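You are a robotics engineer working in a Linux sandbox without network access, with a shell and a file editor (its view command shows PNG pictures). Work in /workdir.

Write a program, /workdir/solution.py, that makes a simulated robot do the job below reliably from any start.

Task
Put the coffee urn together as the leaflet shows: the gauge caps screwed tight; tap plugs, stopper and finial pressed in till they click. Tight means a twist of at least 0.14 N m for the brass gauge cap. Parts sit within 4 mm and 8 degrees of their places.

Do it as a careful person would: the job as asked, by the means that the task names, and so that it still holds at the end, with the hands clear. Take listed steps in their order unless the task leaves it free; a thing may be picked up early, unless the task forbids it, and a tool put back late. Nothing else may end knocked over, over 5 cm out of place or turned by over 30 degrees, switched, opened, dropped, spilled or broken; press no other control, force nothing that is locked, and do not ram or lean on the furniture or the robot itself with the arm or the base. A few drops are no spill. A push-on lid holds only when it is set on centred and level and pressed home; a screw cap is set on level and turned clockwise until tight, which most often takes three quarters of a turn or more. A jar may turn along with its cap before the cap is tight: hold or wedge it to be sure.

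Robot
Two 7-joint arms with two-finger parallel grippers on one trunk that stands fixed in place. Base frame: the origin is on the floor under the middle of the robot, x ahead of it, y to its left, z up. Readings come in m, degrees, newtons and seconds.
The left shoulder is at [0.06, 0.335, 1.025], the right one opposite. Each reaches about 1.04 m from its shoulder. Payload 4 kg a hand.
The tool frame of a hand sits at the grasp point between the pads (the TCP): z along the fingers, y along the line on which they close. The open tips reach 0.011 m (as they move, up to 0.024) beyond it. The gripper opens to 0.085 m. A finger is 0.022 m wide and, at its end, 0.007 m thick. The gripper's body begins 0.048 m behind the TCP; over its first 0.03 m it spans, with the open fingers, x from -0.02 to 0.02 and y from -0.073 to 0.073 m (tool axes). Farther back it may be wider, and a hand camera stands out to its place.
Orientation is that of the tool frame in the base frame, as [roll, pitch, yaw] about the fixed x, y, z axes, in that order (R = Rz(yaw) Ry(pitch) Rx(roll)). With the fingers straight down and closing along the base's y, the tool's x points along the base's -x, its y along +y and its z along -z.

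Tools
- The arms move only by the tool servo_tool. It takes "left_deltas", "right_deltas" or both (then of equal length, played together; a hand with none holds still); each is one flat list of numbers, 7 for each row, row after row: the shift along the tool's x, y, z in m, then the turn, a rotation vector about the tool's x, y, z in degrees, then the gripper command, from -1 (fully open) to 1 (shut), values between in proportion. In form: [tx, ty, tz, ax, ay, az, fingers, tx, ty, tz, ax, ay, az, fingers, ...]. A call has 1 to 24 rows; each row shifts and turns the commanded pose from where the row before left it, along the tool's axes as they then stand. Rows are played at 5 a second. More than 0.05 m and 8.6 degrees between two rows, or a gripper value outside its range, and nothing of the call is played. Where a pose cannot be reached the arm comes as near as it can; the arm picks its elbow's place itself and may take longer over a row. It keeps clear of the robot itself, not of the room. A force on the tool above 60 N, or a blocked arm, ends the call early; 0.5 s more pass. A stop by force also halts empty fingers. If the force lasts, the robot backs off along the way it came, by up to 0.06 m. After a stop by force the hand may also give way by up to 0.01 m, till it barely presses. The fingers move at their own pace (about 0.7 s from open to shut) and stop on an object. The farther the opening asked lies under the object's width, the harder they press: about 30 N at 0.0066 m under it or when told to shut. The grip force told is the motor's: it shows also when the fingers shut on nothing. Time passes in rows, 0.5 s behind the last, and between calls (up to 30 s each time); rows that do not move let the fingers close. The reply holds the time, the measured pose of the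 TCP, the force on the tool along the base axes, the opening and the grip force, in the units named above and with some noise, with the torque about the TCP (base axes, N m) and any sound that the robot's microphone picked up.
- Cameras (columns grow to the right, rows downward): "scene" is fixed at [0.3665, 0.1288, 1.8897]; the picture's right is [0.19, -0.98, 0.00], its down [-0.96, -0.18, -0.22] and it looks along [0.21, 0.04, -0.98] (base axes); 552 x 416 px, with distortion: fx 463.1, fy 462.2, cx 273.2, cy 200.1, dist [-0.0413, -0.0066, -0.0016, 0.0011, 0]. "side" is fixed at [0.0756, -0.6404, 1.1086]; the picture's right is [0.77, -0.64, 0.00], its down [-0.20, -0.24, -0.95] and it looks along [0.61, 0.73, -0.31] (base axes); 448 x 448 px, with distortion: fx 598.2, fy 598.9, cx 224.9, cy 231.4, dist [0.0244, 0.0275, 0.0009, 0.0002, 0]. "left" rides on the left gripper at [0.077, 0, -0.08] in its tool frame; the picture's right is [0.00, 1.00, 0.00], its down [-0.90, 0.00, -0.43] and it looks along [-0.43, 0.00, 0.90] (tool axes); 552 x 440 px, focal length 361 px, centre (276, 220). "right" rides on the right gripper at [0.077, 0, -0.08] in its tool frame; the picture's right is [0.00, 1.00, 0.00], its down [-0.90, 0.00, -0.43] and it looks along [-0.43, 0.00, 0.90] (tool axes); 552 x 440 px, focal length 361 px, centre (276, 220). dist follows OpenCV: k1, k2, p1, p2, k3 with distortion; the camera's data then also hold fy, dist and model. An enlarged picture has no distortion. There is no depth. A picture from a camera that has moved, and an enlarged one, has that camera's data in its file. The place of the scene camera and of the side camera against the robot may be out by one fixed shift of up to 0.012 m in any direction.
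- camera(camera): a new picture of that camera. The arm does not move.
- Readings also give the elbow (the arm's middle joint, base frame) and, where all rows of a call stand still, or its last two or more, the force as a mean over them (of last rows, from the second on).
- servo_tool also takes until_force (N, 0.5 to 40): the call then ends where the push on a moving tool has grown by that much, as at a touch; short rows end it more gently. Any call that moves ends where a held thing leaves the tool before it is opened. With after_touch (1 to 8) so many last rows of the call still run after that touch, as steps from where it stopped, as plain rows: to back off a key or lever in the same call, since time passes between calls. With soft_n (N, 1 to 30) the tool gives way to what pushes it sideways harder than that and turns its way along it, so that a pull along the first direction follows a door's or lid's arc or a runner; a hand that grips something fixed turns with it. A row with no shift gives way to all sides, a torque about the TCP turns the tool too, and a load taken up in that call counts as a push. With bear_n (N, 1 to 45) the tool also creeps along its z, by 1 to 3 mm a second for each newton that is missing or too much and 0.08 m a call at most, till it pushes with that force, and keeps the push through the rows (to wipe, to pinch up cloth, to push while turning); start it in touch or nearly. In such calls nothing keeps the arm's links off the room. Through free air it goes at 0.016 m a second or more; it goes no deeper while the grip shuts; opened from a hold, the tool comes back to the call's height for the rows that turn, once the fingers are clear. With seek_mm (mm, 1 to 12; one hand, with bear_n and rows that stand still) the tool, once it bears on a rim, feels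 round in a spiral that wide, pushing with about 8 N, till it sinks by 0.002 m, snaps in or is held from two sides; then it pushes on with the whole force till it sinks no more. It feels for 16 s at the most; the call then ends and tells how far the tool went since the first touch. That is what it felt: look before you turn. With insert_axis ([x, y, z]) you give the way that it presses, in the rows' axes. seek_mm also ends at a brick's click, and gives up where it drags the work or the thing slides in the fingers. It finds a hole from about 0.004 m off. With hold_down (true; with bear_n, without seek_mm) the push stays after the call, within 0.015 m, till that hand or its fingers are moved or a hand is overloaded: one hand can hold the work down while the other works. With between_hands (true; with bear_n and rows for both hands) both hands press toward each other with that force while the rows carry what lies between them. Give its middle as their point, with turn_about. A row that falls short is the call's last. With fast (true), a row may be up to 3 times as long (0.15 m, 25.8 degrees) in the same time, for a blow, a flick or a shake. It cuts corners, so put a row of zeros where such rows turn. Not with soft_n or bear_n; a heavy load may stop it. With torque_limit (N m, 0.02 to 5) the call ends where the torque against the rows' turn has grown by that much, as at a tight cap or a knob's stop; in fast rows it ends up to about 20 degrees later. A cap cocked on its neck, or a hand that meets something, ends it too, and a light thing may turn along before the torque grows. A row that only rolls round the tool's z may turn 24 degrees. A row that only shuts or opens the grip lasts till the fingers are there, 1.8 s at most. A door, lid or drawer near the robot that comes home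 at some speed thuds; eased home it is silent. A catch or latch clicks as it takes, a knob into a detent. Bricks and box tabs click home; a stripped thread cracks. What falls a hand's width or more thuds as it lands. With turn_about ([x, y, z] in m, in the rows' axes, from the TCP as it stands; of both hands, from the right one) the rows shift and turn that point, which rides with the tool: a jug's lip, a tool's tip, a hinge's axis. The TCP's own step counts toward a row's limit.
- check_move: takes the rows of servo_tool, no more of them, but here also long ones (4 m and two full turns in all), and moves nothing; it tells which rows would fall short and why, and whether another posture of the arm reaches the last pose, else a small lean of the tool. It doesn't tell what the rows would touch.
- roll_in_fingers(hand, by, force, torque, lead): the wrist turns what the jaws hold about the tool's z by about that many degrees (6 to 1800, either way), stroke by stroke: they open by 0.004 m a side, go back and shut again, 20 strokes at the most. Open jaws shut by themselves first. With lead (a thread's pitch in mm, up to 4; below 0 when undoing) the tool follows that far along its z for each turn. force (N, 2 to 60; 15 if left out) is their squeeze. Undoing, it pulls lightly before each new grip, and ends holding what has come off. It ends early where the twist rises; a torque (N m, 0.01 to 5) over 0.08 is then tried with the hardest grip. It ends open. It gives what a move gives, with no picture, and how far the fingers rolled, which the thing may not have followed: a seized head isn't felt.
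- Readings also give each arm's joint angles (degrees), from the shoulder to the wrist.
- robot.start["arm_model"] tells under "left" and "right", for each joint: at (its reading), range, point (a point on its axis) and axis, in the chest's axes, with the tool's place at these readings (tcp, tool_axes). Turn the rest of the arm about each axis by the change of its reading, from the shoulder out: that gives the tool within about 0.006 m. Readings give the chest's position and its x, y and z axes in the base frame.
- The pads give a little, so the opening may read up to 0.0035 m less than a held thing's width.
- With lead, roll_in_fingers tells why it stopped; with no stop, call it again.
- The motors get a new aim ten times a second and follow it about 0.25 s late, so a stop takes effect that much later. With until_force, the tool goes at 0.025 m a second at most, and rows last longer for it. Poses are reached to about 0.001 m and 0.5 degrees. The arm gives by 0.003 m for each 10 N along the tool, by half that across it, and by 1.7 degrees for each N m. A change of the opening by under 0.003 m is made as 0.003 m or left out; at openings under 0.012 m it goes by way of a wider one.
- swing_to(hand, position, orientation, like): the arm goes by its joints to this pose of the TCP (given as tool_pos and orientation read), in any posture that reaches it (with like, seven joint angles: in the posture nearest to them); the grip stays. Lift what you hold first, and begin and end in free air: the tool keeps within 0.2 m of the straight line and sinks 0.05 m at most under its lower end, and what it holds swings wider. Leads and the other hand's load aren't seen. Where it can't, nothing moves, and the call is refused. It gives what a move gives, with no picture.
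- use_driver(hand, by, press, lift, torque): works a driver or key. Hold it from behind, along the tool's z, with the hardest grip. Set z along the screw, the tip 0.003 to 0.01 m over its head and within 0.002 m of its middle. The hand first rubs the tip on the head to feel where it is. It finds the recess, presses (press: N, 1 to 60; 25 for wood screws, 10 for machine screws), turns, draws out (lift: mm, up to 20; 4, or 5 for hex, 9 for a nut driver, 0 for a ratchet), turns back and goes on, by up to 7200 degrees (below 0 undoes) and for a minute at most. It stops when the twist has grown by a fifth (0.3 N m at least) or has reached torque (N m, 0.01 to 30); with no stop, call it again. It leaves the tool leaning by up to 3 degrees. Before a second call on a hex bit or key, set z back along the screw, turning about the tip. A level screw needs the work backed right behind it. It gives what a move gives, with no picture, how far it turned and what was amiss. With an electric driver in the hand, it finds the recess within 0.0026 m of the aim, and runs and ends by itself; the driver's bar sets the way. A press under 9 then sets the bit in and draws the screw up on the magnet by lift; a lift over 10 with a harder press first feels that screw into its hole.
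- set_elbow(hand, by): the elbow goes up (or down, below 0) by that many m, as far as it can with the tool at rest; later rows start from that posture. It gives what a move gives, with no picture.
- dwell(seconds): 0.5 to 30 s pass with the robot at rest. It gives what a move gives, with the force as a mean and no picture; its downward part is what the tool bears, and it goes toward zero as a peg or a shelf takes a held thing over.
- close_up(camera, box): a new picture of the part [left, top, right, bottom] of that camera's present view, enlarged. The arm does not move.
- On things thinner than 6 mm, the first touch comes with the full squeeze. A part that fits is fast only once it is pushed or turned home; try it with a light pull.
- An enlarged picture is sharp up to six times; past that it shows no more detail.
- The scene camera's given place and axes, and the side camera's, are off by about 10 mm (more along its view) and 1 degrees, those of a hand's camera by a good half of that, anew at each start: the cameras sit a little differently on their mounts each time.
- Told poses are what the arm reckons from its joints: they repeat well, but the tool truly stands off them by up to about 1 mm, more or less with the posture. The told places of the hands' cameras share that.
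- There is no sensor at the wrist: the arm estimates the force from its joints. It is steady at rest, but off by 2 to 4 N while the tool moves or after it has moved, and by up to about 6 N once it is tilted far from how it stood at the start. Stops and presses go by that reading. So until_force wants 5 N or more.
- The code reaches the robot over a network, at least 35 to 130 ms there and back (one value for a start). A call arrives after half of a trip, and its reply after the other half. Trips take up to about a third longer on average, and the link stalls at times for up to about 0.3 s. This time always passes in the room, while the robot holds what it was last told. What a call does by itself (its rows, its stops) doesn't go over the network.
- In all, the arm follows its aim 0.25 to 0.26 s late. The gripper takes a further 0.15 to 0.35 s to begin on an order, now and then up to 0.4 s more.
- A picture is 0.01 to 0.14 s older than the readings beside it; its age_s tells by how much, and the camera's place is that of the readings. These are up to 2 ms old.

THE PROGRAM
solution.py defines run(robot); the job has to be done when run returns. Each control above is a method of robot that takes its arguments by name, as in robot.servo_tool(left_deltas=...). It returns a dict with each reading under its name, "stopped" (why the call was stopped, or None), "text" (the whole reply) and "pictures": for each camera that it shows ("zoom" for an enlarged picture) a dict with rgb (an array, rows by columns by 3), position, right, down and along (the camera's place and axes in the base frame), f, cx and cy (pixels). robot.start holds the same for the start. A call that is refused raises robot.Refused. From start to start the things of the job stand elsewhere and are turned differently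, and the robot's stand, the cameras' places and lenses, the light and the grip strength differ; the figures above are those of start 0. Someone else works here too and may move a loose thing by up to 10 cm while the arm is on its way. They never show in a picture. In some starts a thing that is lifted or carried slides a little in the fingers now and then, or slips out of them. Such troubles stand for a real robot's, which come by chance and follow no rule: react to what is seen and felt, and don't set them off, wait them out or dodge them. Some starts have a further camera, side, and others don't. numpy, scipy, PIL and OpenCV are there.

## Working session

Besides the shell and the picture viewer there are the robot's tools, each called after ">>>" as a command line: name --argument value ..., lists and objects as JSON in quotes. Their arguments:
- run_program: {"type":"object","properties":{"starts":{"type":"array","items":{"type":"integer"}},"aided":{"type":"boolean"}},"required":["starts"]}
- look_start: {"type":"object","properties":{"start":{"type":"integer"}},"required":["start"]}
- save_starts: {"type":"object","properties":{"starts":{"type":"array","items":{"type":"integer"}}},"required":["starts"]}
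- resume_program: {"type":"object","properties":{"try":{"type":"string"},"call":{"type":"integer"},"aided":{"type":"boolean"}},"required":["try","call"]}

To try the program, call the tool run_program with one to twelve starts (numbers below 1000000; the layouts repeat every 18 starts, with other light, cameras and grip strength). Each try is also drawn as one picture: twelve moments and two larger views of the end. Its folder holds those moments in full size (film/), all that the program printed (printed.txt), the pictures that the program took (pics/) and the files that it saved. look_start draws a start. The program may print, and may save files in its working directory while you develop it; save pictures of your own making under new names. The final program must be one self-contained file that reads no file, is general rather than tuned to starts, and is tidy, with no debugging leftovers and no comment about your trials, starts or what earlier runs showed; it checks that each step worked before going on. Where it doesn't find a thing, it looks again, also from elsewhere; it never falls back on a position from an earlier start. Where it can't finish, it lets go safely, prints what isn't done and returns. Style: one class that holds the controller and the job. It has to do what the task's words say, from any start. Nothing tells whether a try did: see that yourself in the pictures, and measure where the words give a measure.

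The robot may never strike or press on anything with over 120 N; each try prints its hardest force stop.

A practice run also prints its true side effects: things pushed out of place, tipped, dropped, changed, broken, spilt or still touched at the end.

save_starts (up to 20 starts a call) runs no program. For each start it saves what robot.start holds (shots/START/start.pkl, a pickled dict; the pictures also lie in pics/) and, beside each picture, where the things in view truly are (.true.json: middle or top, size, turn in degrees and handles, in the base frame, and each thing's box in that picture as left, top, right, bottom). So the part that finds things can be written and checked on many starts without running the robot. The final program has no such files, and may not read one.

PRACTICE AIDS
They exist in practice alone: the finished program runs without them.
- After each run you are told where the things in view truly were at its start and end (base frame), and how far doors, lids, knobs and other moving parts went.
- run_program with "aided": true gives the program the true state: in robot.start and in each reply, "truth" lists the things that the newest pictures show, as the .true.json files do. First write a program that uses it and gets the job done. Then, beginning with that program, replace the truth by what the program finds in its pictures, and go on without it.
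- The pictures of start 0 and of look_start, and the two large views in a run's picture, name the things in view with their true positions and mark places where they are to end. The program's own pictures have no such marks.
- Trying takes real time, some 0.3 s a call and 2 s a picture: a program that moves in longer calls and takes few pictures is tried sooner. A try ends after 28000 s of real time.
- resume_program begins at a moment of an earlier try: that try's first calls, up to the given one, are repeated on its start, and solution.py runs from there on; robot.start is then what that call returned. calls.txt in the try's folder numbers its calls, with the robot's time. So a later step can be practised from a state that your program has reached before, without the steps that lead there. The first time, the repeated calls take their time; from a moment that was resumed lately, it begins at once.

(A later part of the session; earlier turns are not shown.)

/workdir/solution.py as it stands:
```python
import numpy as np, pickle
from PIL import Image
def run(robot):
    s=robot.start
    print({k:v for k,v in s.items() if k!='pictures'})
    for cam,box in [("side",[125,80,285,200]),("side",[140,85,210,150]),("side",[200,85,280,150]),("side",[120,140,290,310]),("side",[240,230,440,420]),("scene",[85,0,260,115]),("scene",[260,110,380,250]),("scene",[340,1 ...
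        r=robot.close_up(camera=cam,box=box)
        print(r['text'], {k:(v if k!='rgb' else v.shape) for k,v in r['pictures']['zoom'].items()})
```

View /workdir/v/a.png

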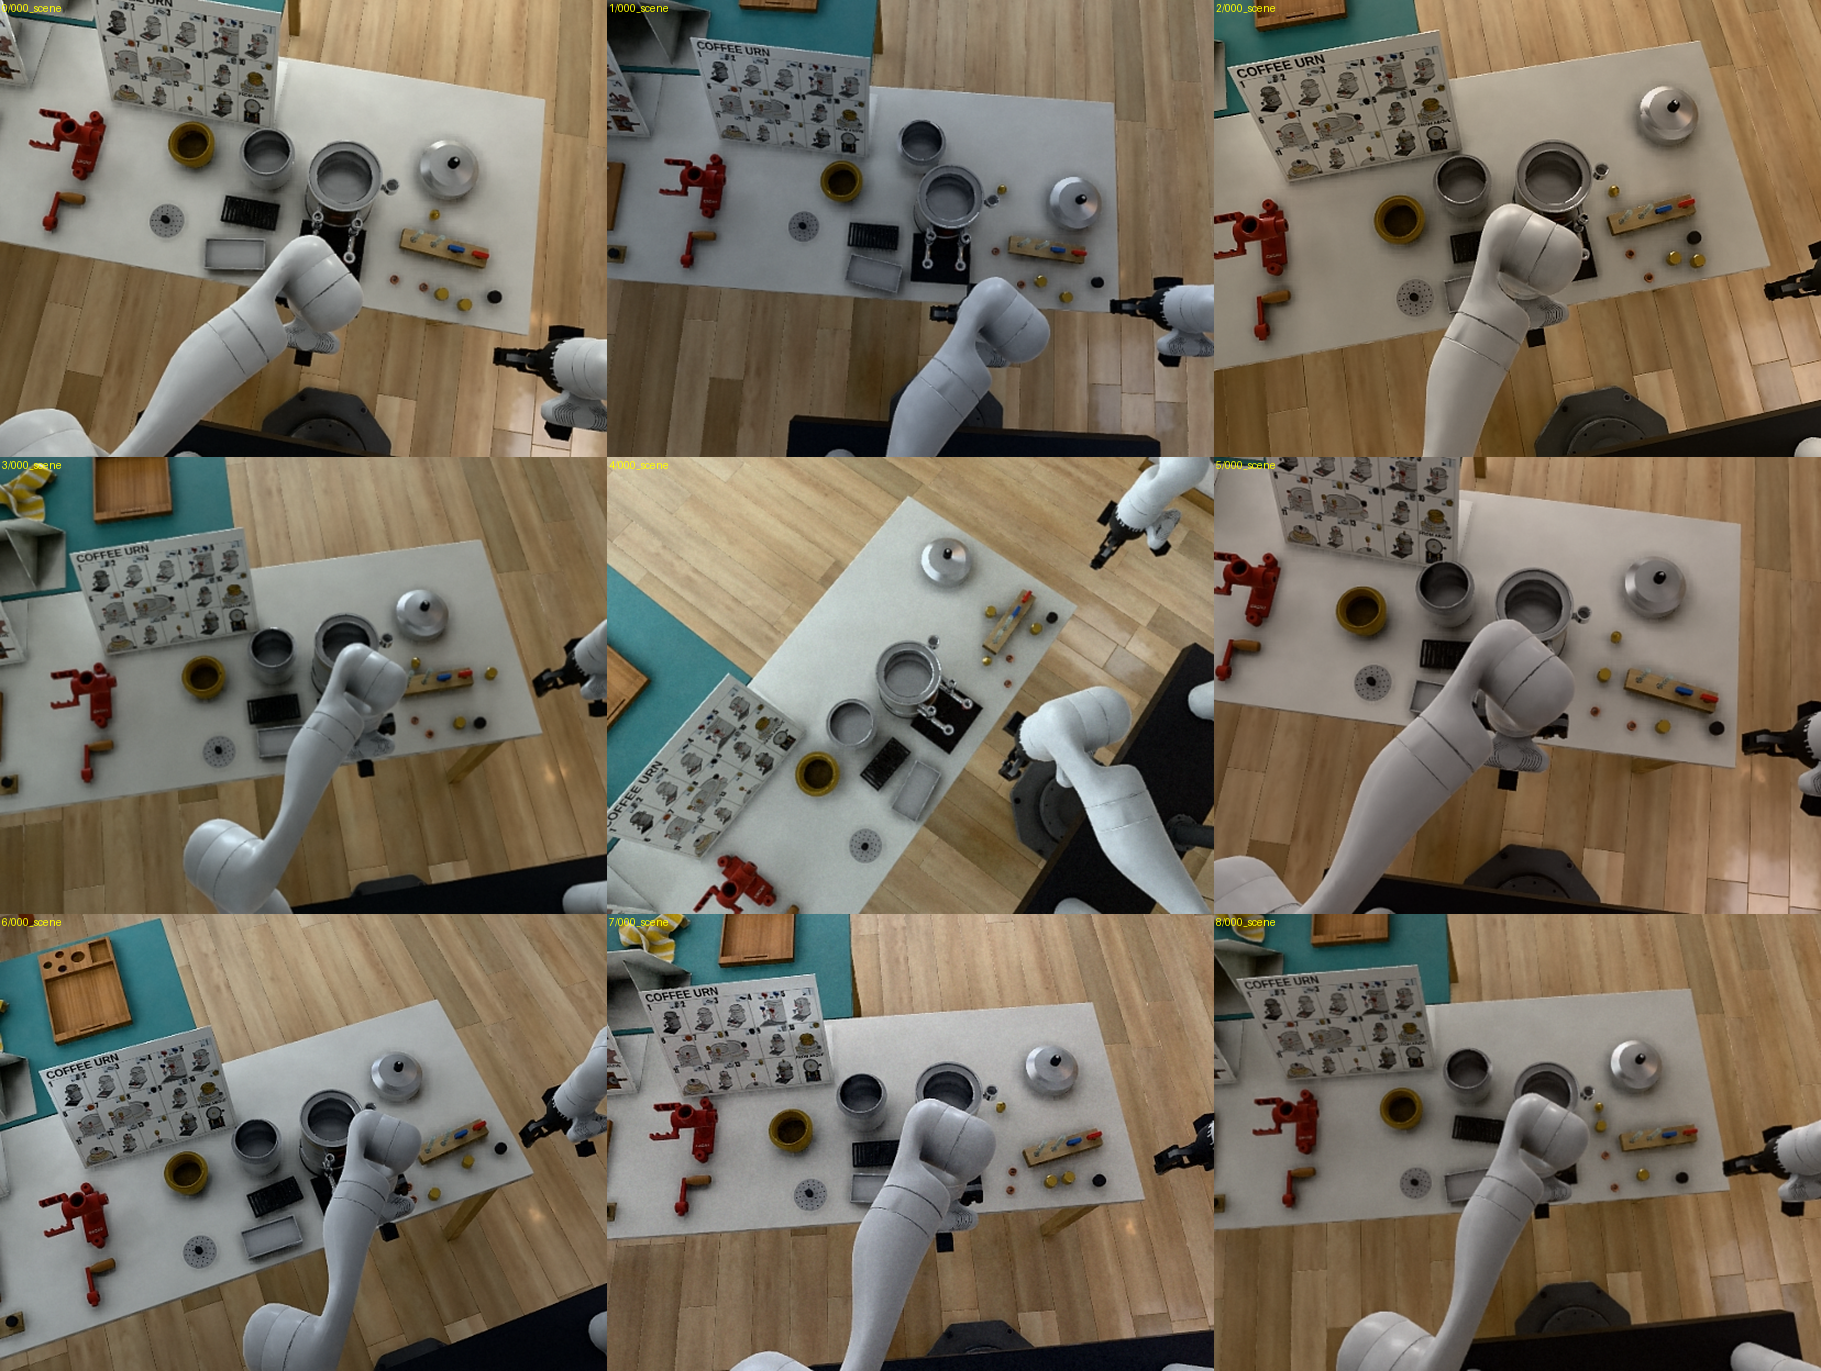

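View /workdir/v/b.png

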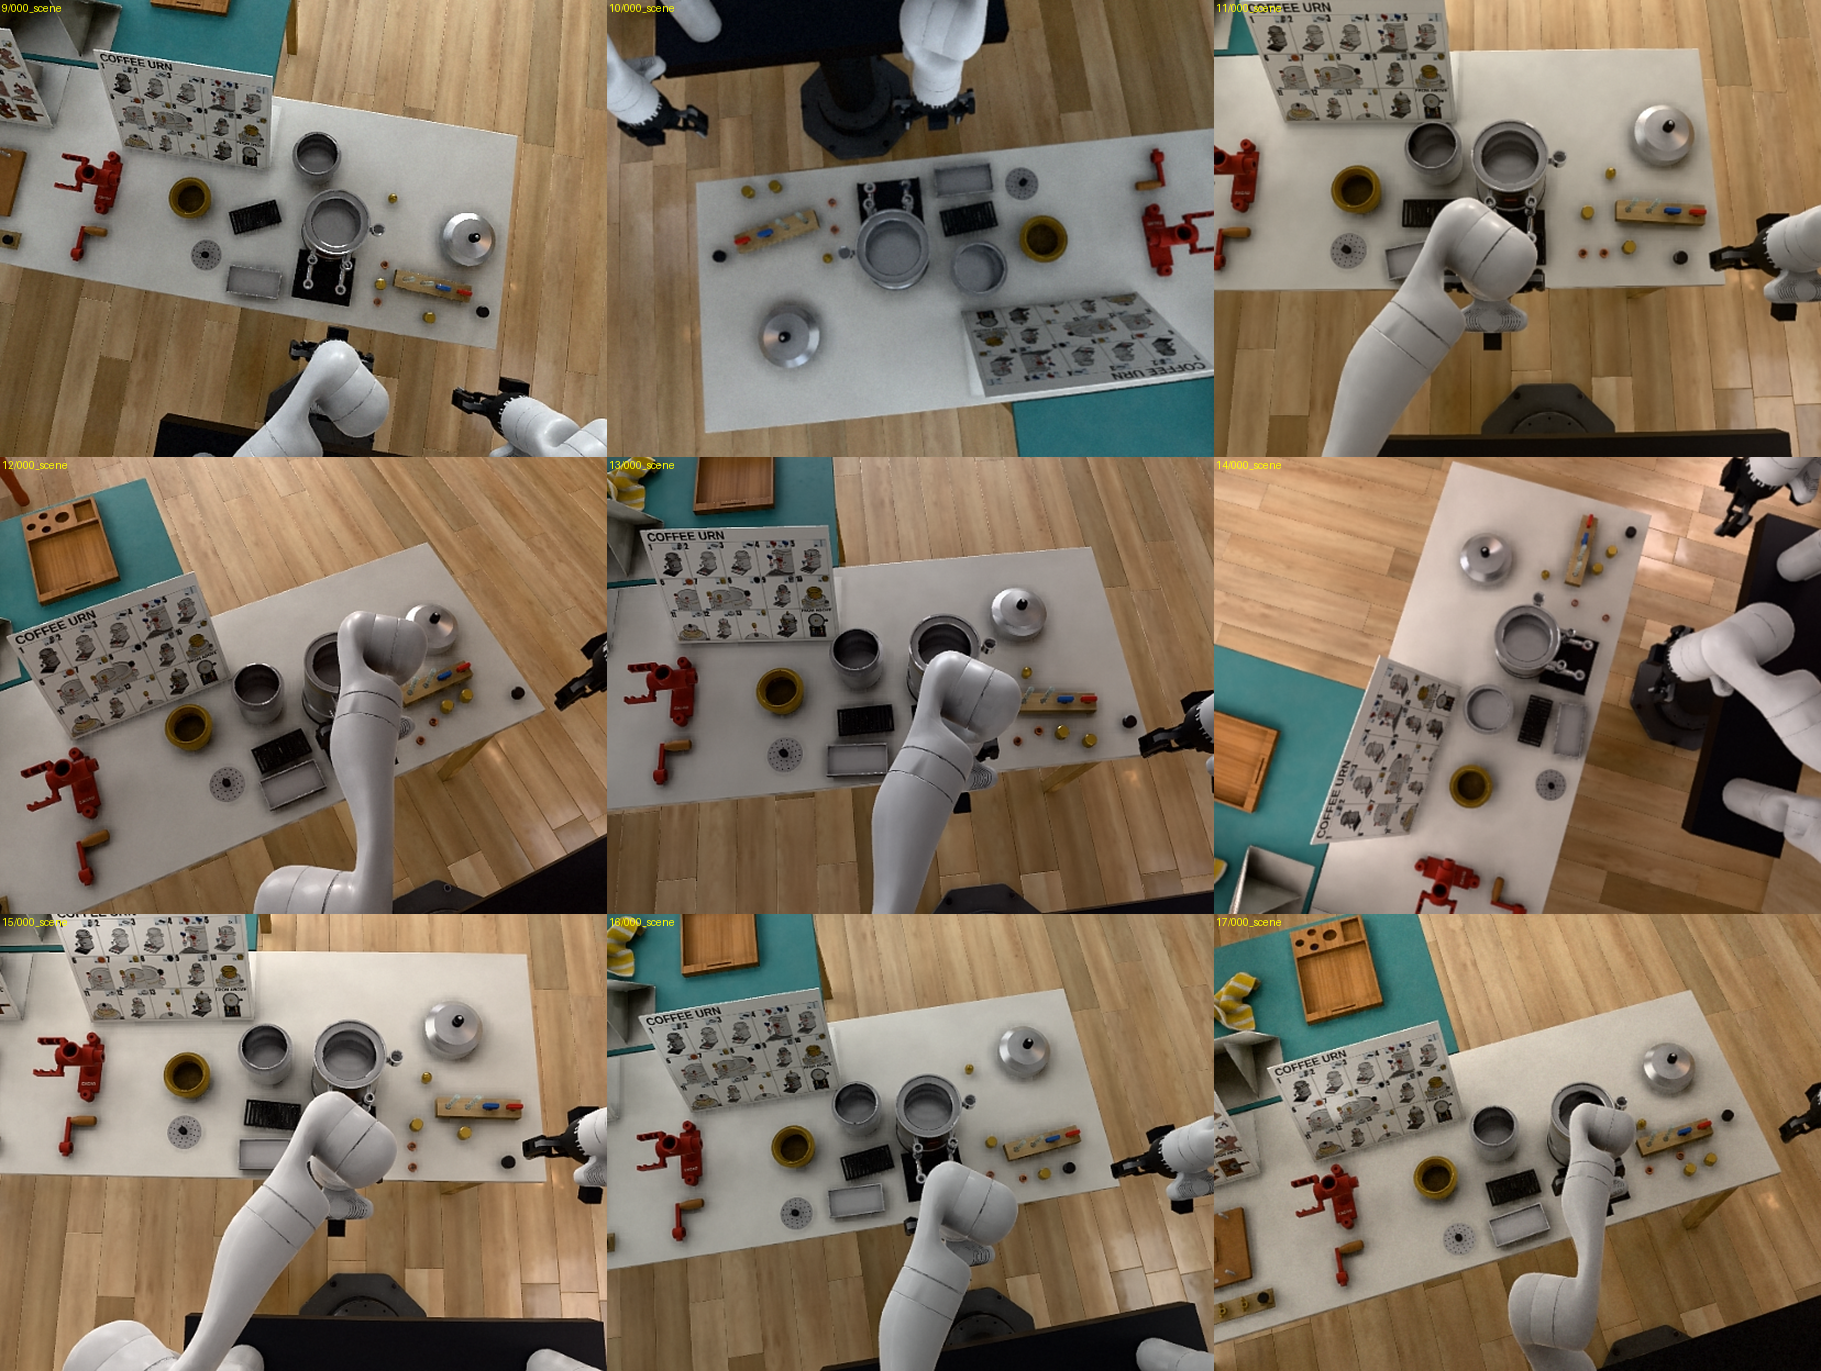

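```bash
cd /workdir; mkdir -p dev; cat > dev/base.py <<'EOF'
import numpy as np, pickle, time, os, cv2
from scipy.spatial.transform import Rotation as Rot

def rpy(o): return Rot.from_euler('xyz', o, degrees=True).as_matrix()
def tool_R(yaw=0., tilt=0., roll=0.):
    """fingers down; yaw about vertical, tilt>0: fingers point forward"""
    return (Rot.from_euler('z',yaw,degrees=True)*Rot.from_euler('y',-tilt,degrees=True)*Rot.from_euler('x',roll,degrees=True)).as_matrix()@np.diag([-1.,1,-1])
def look_pose(target, dist, yaw, tilt):
    R=tool_R(yaw,tilt)
    cam=np.array(target)-dist*(R@np.array([-0.4295,0,0.903]))
    return cam-R@np.array([0.077,0,-0.08]),R
class Dev:
    def __init__(s, robot):
        s.r=robot; s.last=robot.start; s.g={'left':-1.,'right':-1.}; s.n=0; s.log=[]
        s.truth=robot.start.get('truth')
    def pose(s,h):
        return np.array(s.last[h+'_tool_pos']), rpy(s.last[h+'_orientation'])
    def call(s,name,**k):
        t=time.time()
        r=getattr(s.r,name)(**k)
        s.dt=time.time()-t
        if 'left_tool_pos' in r: s.last=r
        if r.get('truth'): s.truth=r['truth']
        return r
    def rows(s,p0,R0,p1,R1,g,step=0.04,turn=8.,n=None):
        rv=Rot.from_matrix(R0.T@R1).as_rotvec()
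        if n is None: n=int(max(1,np.ceil(np.linalg.norm(p1-p0)/step),np.ceil(np.degrees(np.linalg.norm(rv))/turn)))
        out=[]
        for i in range(n):
            Ri=R0@Rot.from_rotvec(rv*i/n).as_matrix()
            out.append([*(Ri.T@(p1-p0)/n),*np.degrees(rv/n),g])
        return out
    def go(s,h,p,R=None,g=None,step=0.04,turn=8.,hold=0,quiet=False,**k):
        p0,R0=s.pose(h)
        if R is None: R=R0
        if g is not None: s.g[h]=g
        p=np.array(p,float)
        rows=s.rows(p0,R0,p,R,s.g[h],step,turn)+[[0,0,0,0,0,0,s.g[h]]]*hold
        for i in range(0,len(rows),24):
            r=s.call('servo_tool',**{h+'_deltas':[float(x) for row in rows[i:i+24] for x in row]},**k)
            if r['stopped']: break
        if not quiet: s.show(h,r,p,R)
        return r
    def show(s,h,r,p=None,R=None):
        p1,R1=s.pose(h)
        e='' if p is None else f"err {np.round((p1-p)*1000,1)} {np.round(Rot.from_matrix(R1@R.T).as_rotvec(degrees=True),2)}"
        extra=[l for l in r['text'].split('\n') if not l.startswith(('left_','right_','chest','t:'))]
        print(f"t={r['t']:.1f} ({s.dt:.1f}s) {h} {p1} {e} F={r[h+'_wrist_force']} T={r[h+'_ft_torque']} w={r[h+'_width']} gf={r[h+'_gripper_force']} stop={r['stopped']} {extra}")
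    def grip(s,h,w=None,g=None,**k):
        s.g[h]=g if g is not None else float(np.clip(1-2*w/0.085,-1,1))
        r=s.call('servo_tool',**{h+'_deltas':[0,0,0,0,0,0,s.g[h]]},**k); s.show(h,r); return r
    def pic(s,cam,box=None,tag=''):
        if box is None: r=s.call('camera',camera=cam); P=r['pictures'][cam]
        else: r=s.call('close_up',camera=cam,box=[int(b) for b in box]); P=r['pictures']['zoom']
        P=dict(P); P['cam']=cam; P['tag']=tag; P['read']={k:v for k,v in s.last.items() if k not in('pictures','text','arm_model')}; P['truth']=r.get('truth')
        s.log.append(P); print('pic',len(s.log)-1,cam,box,tag,f'{s.dt:.1f}s')
        return P
    def zoom_at(s,cam,X,half,P=None,tag=''):
        if cam in('left','right'):
            p,R=s.pose(cam); c=p+R@np.array([0.077,0,-0.08]); A=np.array([[0,1,0],[-0.903,0,-0.4295],[-0.4295,0,0.903]])@R.T; f,cx,cy=361.1,276,220; W,H=552,440
        else:
            P=s.r.start['pictures'][cam] if P is None else P; c=P['position'];A=np.array([P['right'],P['down'],P['along']]);f,cx,cy=P['f'],P['cx'],P['cy'];H,W=P['rgb'].shape[:2]
        q=A@(np.array(X)-c); u,v=cx+f*q[0]/q[2],cy+f*q[1]/q[2]; hv=f*half/q[2]; hu=hv*W/H
        u=np.clip(u,hu,W-hu); v=np.clip(v,hv,H-hv)
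        return s.pic(cam,[max(0,u-hu),max(0,v-hv),min(W,u+hu),min(H,v+hv)],tag)
    def save(s,name='log.pkl'):
        pickle.dump(s.log,open(name,'wb'))
EOF
cat > dev/e1.py <<'EOF'
def run(robot):
    print(os.getcwd(), os.listdir('.'), os.path.exists('/workdir/dev'))
    d=Dev(robot)
    r=d.go('left',[0.45,0.3,1.1],tool_R(0,0)); print(r['text'], list(r['pictures']))
    p,R=look_pose([0.92,0.5,0.86],0.42,0,40); r=d.go('left',p,R)
    d.pic('left')
    for u in range(3):
        for v in range(3):
            d.pic('left',[90+u*120,80+v*90,90+u*120+140,80+v*90+112])
    d.pic('scene')
    p,R=look_pose([0.66,0.09,0.85],0.33,0,0); r=d.go('left',p,R)
    d.pic('left'); 
    d.save()
EOF
cat dev/base.py dev/e1.py > solution.py
```

```text
(no output)
```

>>> run_program --starts '[0]'

```text
start 0: the program ran to its end; ended at 9 s after 15 calls; force stops 0; side effects: none; picture: runs/003_start0/film.png
truly, at the start (base frame, m): inner coffee pot middle [0.769, 0.288, 0.78], turned -90.0 degrees; brass filter basket middle [0.785, 0.478, 0.75], turned -98.0 degrees; water spreader middle [0.597, 0.505, 0.733], turned -81.0 degrees; domed urn lid middle [0.835, -0.137, 0.765], turned -102.0 degrees; urn drip tray middle [0.545, 0.327, 0.73], turned -81.0 degrees; black drip grid middle [0.65, 0.311, 0.734], turned -90.0 degrees; gauge glass middle [0.648, -0.075, 0.777], turned -95.0 degrees; orange gauge seal middle [0.552, -0.048, 0.724], turned -111.0 degrees; gauge glass middle [0.645, -0.122, 0.777], turned -95.0 degrees; orange gauge seal middle [0.546, -0.117, 0.724], turned -94.0 degrees; brass finial middle [0.718, -0.119, 0.738], turned -112.0 degrees; brass gauge cap middle [0.536, -0.157, 0.734], turned -94.0 degrees; blue tap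 plug middle [0.641, -0.172, 0.748], turned -95.0 degrees; brass gauge cap middle [0.52, -0.212, 0.734], turned -87.0 degrees; red tap plug middle [0.636, -0.228, 0.748], turned -95.0 degrees; black filler stopper middle [0.549, -0.276, 0.734], turned -121.0 degrees
truly, at the end (base frame, m): inner coffee pot middle [0.769, 0.288, 0.78], turned -90.0 degrees; brass filter basket middle [0.785, 0.478, 0.75], turned -98.0 degrees; water spreader middle [0.597, 0.505, 0.733], turned -81.0 degrees; domed urn lid middle [0.835, -0.137, 0.765], turned -102.0 degrees; urn drip tray middle [0.545, 0.327, 0.73], turned -81.0 degrees; black drip grid middle [0.65, 0.311, 0.734], turned -90.0 degrees; gauge glass middle [0.648, -0.075, 0.777], turned -95.0 degrees; orange gauge seal middle [0.552, -0.048, 0.724], turned -111.0 degrees; gauge glass middle [0.645, -0.122, 0.777], turned -95.0 degrees; orange gauge seal middle [0.546, -0.117, 0.724], turned -94.0 degrees; brass finial middle [0.718, -0.119, 0.738], turned -112.0 degrees; brass gauge cap middle [0.536, -0.157, 0.734], turned -94.0 degrees; blue tap plug middle [0.641, -0.172, 0.748], turned -95.0 degrees; brass gauge cap middle [0.52, -0.212, 0.734], turned -87.0 degrees; red tap plug middle [0.636, -0.228, 0.748], turned -95.0 degrees; black filler stopper middle [0.549, -0.276, 0.734], turned -121.0 degrees
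/workdir/runs/003_start0 ['.link', 'solution.py', 'printed.txt', 'pics'] True
t=1.8 (0.6s) left [0.45   0.3005 1.1007] err [0.  0.5 0.7] [ 0.1 -0.  -0.1] F=[-1.7, -0.5, -1.2] T=[-0.3, -0.37, 0.01] w=0.0853 gf=0.1 stop=None ["left joints allow a turn about the tool's z of: [10.0, -350.0]"]
t: 1.8
left_tool_pos: [0.45, 0.3005, 1.1007]
left_orientation: [179.9, 0.0, 179.9]
left_wrist_force: [-1.7, -0.5, -1.2]
left_ft_torque: [-0.3, -0.37, 0.01]
left_width: 0.0853
left_gripper_force: 0.1
left_joint angles: [-27.9, 14.8, -42.6, 83.4, 10.0, 85.7, 165.7]
left_elbow: [0.1481, 0.3852, 1.4329]
right_tool_pos: [0.4048, -0.2181, 1.0879]
right_orientation: [180.0, 0.1, -180.0]
right_wrist_force: [-0.2, -0.2, 0.2]
right_ft_torque: [-0.01, -0.03, 0.01]
right_width: 0.0853
right_gripper_force: 0.0
right_joint angles: [-36.5, 19.8, -74.4, 89.8, 19.1, 84.9, 141.2]
right_elbow: [0.1641, -0.4189, 1.423]
left joints allow a turn about the tool's z of: [10.0, -350.0]
chest position: [-0.0001, -0.0001, 1.0248]
chest axes: [[1.0, 0.0001, 0.0], [-0.0001, 1.0, 0.0], [0.0, 0.0, 1.0]] []
t=4.2 (0.7s) left [0.6483 0.5002 1.0218] err [-0.1  0.2 -1. ] [-0.15 -0.1  -0.03] F=[-0.4, 1.3, -3.5] T=[-0.27, -0.57, -0.11] w=0.0853 gf=0.0 stop=None ["left joints allow a turn about the tool's z of: [30.0, -360.0]"]
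pic 0 left None  0.8s
pic 1 left [90, 80, 230, 192]  0.3s
pic 2 left [90, 170, 230, 282]  0.3s
pic 3 left [90, 260, 230, 372]  0.3s
pic 4 left [210, 80, 350, 192]  0.3s
pic 5 left [210, 170, 350, 282]  0.3s
pic 6 left [210, 260, 350, 372]  0.6s
pic 7 left [330, 80, 470, 192]  0.4s
pic 8 left [330, 170, 470, 282]  0.3s
pic 9 left [330, 260, 470, 372]  0.3s
pic 10 scene None  0.4s
t=8.6 (0.8s) left [0.5951 0.0887 1.0682] err [-0.2 -1.3  0.2] [0.1 0.2 0.3] F=[1.5, 1.7, -1.8] T=[-0.34, 0.02, -0.13] w=0.0853 gf=0.0 stop=None ["left joints allow a turn about the tool's z of: [40.0, -340.0]"]
pic 11 left None  0.4s
```

```bash
cd /workdir; ls runs/003_start0 runs/003_start0/pics | head -50; cat > tools/lp.py <<'EOF'
#!/usr/bin/env python3
# lp.py log.pkl out cols scale idx...   (hand pictures are shown turned by 180 deg with -r)
import sys,pickle,numpy as np
from PIL import Image, ImageDraw
a=sys.argv[1:]; rot='-r' in a; a=[x for x in a if x!='-r']
L=pickle.load(open(a[0],'rb')); out,cols,sc=a[1],int(a[2]),float(a[3])
idx=[]
for x in a[4:]:
    if '-' in x: i,j=x.split('-'); idx+=range(int(i),min(int(j)+1,len(L)))
    else: idx.append(int(x))
if not idx: idx=range(len(L))
ims=[]
for i in idx:
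    im=Image.fromarray(L[i]['rgb'])
    if rot and L[i]['cam'] in('left','right'): im=im.rotate(180)
    im=im.resize((int(im.width*sc),int(im.height*sc)),Image.LANCZOS); ImageDraw.Draw(im).text((2,2),f"{i} {L[i]['cam']} {L[i].get('tag','')}",fill=(255,0,255)); ims.append(im)
w=max(i.width for i in ims);h=max(i.height for i in ims)
M=Image.new('RGB',(w*cols,h*((len(ims)+cols-1)//cols)))
for k,i in enumerate(ims): M.paste(i,((k%cols)*w,(k//cols)*h))
M.save(out)
EOF
chmod +x tools/lp.py; tools/lp.py runs/003_start0/log.pkl v/a.png 3 1.1 -r 9 6 3 8 5 2 0 10 11
```

```text
runs/003_start0:
calls.txt
film
film.png
log.pkl
pics
printed.txt
solution.py

runs/003_start0/pics:
000_left.json
000_left.png
000_right.json
000_right.png
000_scene.json
000_scene.png
000_side.json
000_side.png
003_left.json
003_left.png
004_zoom.json
004_zoom.png
005_zoom.json
005_zoom.png
006_zoom.json
006_zoom.png
007_zoom.json
007_zoom.png
008_zoom.json
008_zoom.png
009_zoom.json
009_zoom.png
011_zoom.json
011_zoom.png
012_zoom.json
012_zoom.png
013_zoom.json
013_zoom.png
014_scene.json
014_scene.png
016_left.json
016_left.png
```

View /workdir/v/a.png

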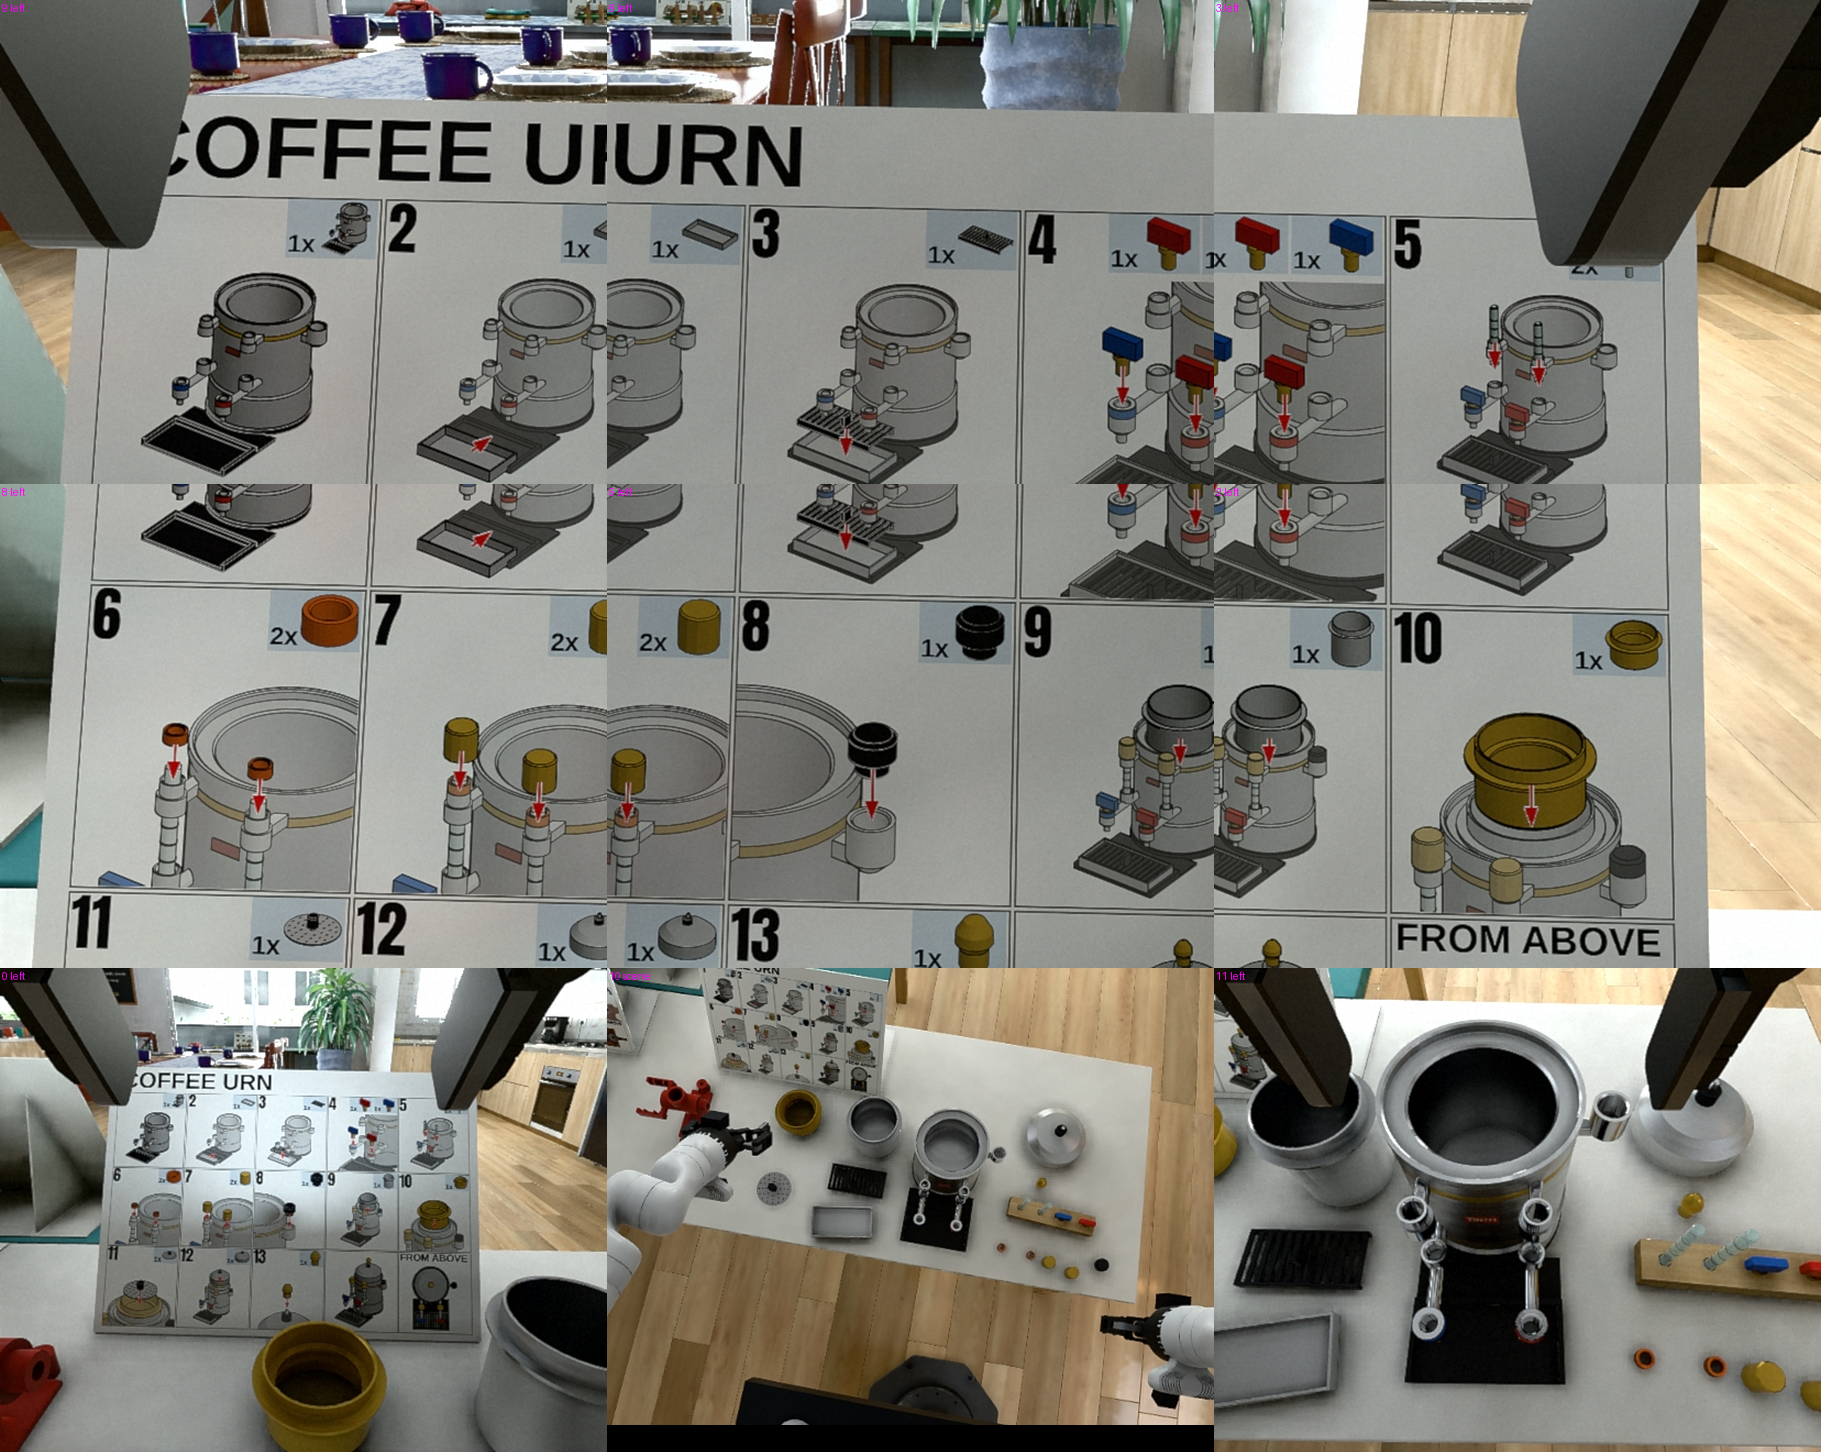

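```bash
cd /workdir; cat > dev/e2.py <<'EOF'
def run(robot):
    d=Dev(robot)
    def view(h,T,dist,yaw,tilt,zooms=()):
        p,R=look_pose(T,dist,yaw,tilt)
        p0,R0=d.pose(h)
        d.go(h,p,R,hold=2); d.pic(h,tag=f'{yaw},{tilt}')
        for X,half in zooms: d.zoom_at(h,X,half)
    U=[0.73,0.09,0.92]; GL=[0.63,0.13,0.9]; GR=[0.63,0.05,0.9]; TL=[0.56,0.13,0.8]; TR=[0.56,0.05,0.8]; F=[0.73,-0.01,0.89]
    Z=[(U,0.1),([0.62,0.09,0.88],0.06),([0.57,0.09,0.8],0.06),([0.56,0.09,0.73],0.08),(F,0.04)]
    d.go('right',[0.35,-0.4,1.1],tool_R(0,0))
    d.go('left',[0.45,0.2,1.15],tool_R(0,0))
    view('left',[0.65,0.09,0.85],0.36,0,0,Z)
    view('left',[0.65,0.09,0.85],0.36,0,-20,Z)
    view('left',[0.65,0.09,0.85],0.40,0,35,Z)
    d.go('left',[0.5,0.15,1.12],tool_R(0,0))
    view('left',[0.65,0.09,0.85],0.36,40,10,Z)
    view('left',[0.62,0.09,0.85],0.36,90,0,Z)
    d.go('left',[0.55,0.15,1.12],tool_R(135,-15))
    view('left',[0.63,0.09,0.85],0.36,170,-25,Z)
    view('left',[0.63,0.09,0.85],0.36,220,-15,Z)
    view('left',[0.63,0.09,0.85],0.36,270,0,Z)
    view('left',[0.65,0.09,0.85],0.40,310,25,Z)
    d.pic('side'); d.pic('right')
    d.go('left',[0.5,0.35,1.1],tool_R(300,0))
    ZL=[([0.545,0.327,0.73],0.07),([0.65,0.311,0.734],0.07),([0.769,0.288,0.8],0.09),([0.785,0.478,0.76],0.07),([0.597,0.505,0.733],0.05)]
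    view('left',[0.66,0.39,0.75],0.4,270,0,ZL)
    view('left',[0.66,0.39,0.75],0.4,180,-25,ZL)
    view('left',[0.66,0.39,0.75],0.4,90,0,ZL)
    view('left',[0.66,0.39,0.75],0.4,0,0,ZL)
    view('left',[0.66,0.39,0.75],0.45,0,45,ZL)
    d.go('left',[0.4,0.45,1.1],tool_R(0,0))
    ZR=[([0.835,-0.137,0.765],0.08),([0.646,-0.1,0.777],0.06),([0.64,-0.2,0.75],0.04),([0.54,-0.135,0.73],0.035),([0.535,-0.245,0.734],0.04),([0.718,-0.119,0.738],0.03)]
    view('right',[0.66,-0.17,0.75],0.38,0,0,ZR)
    view('right',[0.66,-0.17,0.75],0.42,0,45,ZR)
    view('right',[0.66,-0.17,0.75],0.42,50,35,ZR)
    view('right',[0.66,-0.17,0.75],0.38,90,0,ZR)
    view('right',[0.66,-0.17,0.75],0.38,180,-25,ZR)
    d.go('right',[0.45,-0.2,1.08],tool_R(90,0))
    view('right',[0.65,0.09,0.85],0.40,60,35,Z)
    view('right',[0.65,0.09,0.83],0.38,30,55,Z)
    d.save()
EOF
cat dev/base.py dev/e2.py > solution.py
```

```text
(no output)
```

>>> run_program --starts '[0]'

```text
start 0: the program ran to its end; ended at 80 s after 161 calls; force stops 0; side effects: none; picture: runs/004_start0/film.png
truly, at the start (base frame, m): inner coffee pot middle [0.769, 0.288, 0.78], turned -90.0 degrees; brass filter basket middle [0.785, 0.478, 0.75], turned -98.0 degrees; water spreader middle [0.597, 0.505, 0.733], turned -81.0 degrees; domed urn lid middle [0.835, -0.137, 0.765], turned -102.0 degrees; urn drip tray middle [0.545, 0.327, 0.73], turned -81.0 degrees; black drip grid middle [0.65, 0.311, 0.734], turned -90.0 degrees; gauge glass middle [0.648, -0.075, 0.777], turned -95.0 degrees; orange gauge seal middle [0.552, -0.048, 0.724], turned -111.0 degrees; gauge glass middle [0.645, -0.122, 0.777], turned -95.0 degrees; orange gauge seal middle [0.546, -0.117, 0.724], turned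 -94.0 degrees; brass finial middle [0.718, -0.119, 0.738], turned -112.0 degrees; brass gauge cap middle [0.536, -0.157, 0.734], turned -94.0 degrees; blue tap plug middle [0.641, -0.172, 0.748], turned -95.0 degrees; brass gauge cap middle [0.52, -0.212, 0.734], turned -87.0 degrees; red tap plug middle [0.636, -0.228, 0.748], turned -95.0 degrees; black filler stopper middle [0.549, -0.276, 0.734], turned -121.0 degrees
truly, at the end (base frame, m): inner coffee pot middle [0.769, 0.288, 0.78], turned -90.0 degrees; brass filter basket middle [0.785, 0.478, 0.75], turned -98.0 degrees; water spreader middle [0.597, 0.505, 0.733], turned -81.0 degrees; domed urn lid middle [0.835, -0.137, 0.765], turned -102.0 degrees; urn drip tray middle [0.545, 0.327, 0.73], turned -81.0 degrees; black drip grid middle [0.65, 0.311, 0.734], turned -90.0 degrees; gauge glass middle [0.648, -0.075, 0.777], turned -95.0 degrees; orange gauge seal middle [0.552, -0.048, 0.724], turned -111.0 degrees; gauge glass middle [0.645, -0.122, 0.777], turned -95.0 degrees; orange gauge seal middle [0.546, -0.117, 0.724], turned -94.0 degrees; brass finial middle [0.718, -0.119, 0.738], turned -112.0 degrees; brass gauge cap middle [0.536, -0.157, 0.734], turned -94.0 degrees; blue tap plug middle [0.641, -0.172, 0.748], turned -95.0 degrees; brass gauge cap middle [0.52, -0.212, 0.734], turned -87.0 degrees; red tap plug middle [0.636, -0.228, 0.748], turned -95.0 degrees; black filler stopper middle [0.549, -0.276, 0.734], turned -121.0 degrees
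21896923084)]  0.4s
t=73.4 (0.3s) right [ 0.5689 -0.2291  0.9803] err [118.9 -29.1 -99.7] [  9.91 -10.   -26.44] F=[1.0, 0.0, 0.2] T=[-0.05, 0.23, -0.11] w=0.0853 gf=0.1 stop=None ['right hand out of reach, approached as far as the arm can: row 1 (row 1: joint 6, 7 at its end (1 is at the shoulder); short by 0.027 m and 5.0 degrees)', "right joints allow a turn about the tool's z of: [350.0, 0.0]"]
t=75.2 (0.5s) right [ 0.5301 -0.1166  1.0264] err [-0.4  0.3  0.4] [-0.22  0.41  0.27] F=[0.2, -1.3, 1.6] T=[0.28, 0.09, 0.25] w=0.0853 gf=0.2 stop=None ["right joints allow a turn about the tool's z of: [360.0, -10.0]"]
pic 121 right None 60,35 0.8s
pic 122 right [np.float64(97.93526474442916), np.float64(204.06302229601184), np.float64(324.6744761667801), np.float64(384.7971763283206)]  0.6s
pic 123 right [np.float64(226.06264641398076), np.float64(181.3360869197081), np.float64(371.9941394444916), np.float64(297.6582915092457)]  0.5s
pic 124 right [np.float64(268.2045605217776), np.float64(107.59773464074094), np.float64(407.2087154759929), np.float64(218.39814801004297)]  0.5s
pic 125 right [np.float64(254.46592453864272), np.float64(44.58391579972519), np.float64(426.3227248062077), np.float64(181.57122036082774)]  0.4s
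pic 126 right [np.float64(93.45630537701606), np.float64(191.46669281514156), np.float64(200.28722696281073), np.float64(276.62177523860106)]  0.4s
t=78.7 (0.9s) right [ 0.432  -0.0481  0.9207] err [11.5 -5.6 10.4] [-1.29  1.2   2.75] F=[-0.9, 1.2, 2.3] T=[-0.06, 0.1, -0.22] w=0.0853 gf=0.0 stop=None ['right hand out of reach, approached as far as the arm can: row 5 (row 5: joint 4 at its end (1 is at the shoulder); short by 0.017 m and 3.0 degrees)', "right joints allow a turn about the tool's z of: [260.0, -130.0]"]
pic 127 right None 30,55 0.6s
pic 128 right [np.float64(130.93917296920972), np.float64(217.98889941703106), np.float64(344.33835242496224), np.float64(388.08969463538455)]  0.5s
pic 129 right [np.float64(212.01434391428307), np.float64(199.738614903863), np.float64(371.1698485577446), np.float64(326.6016983153179)]  0.4s
pic 130 right [np.float64(238.50446169806895), np.float64(99.28481273184217), np.float64(410.5881826448597), np.float64(236.45299609522613)]  0.4s
pic 131 right [np.float64(217.67540610777317), 0, np.float64(443.2566244060383), np.float64(179.81111603484902)]  0.4s
pic 132 right [np.float64(104.6538283660495), np.float64(236.2257155925331), np.float64(200.65711333333974), np.float64(312.75007317515576)]  0.7s
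```

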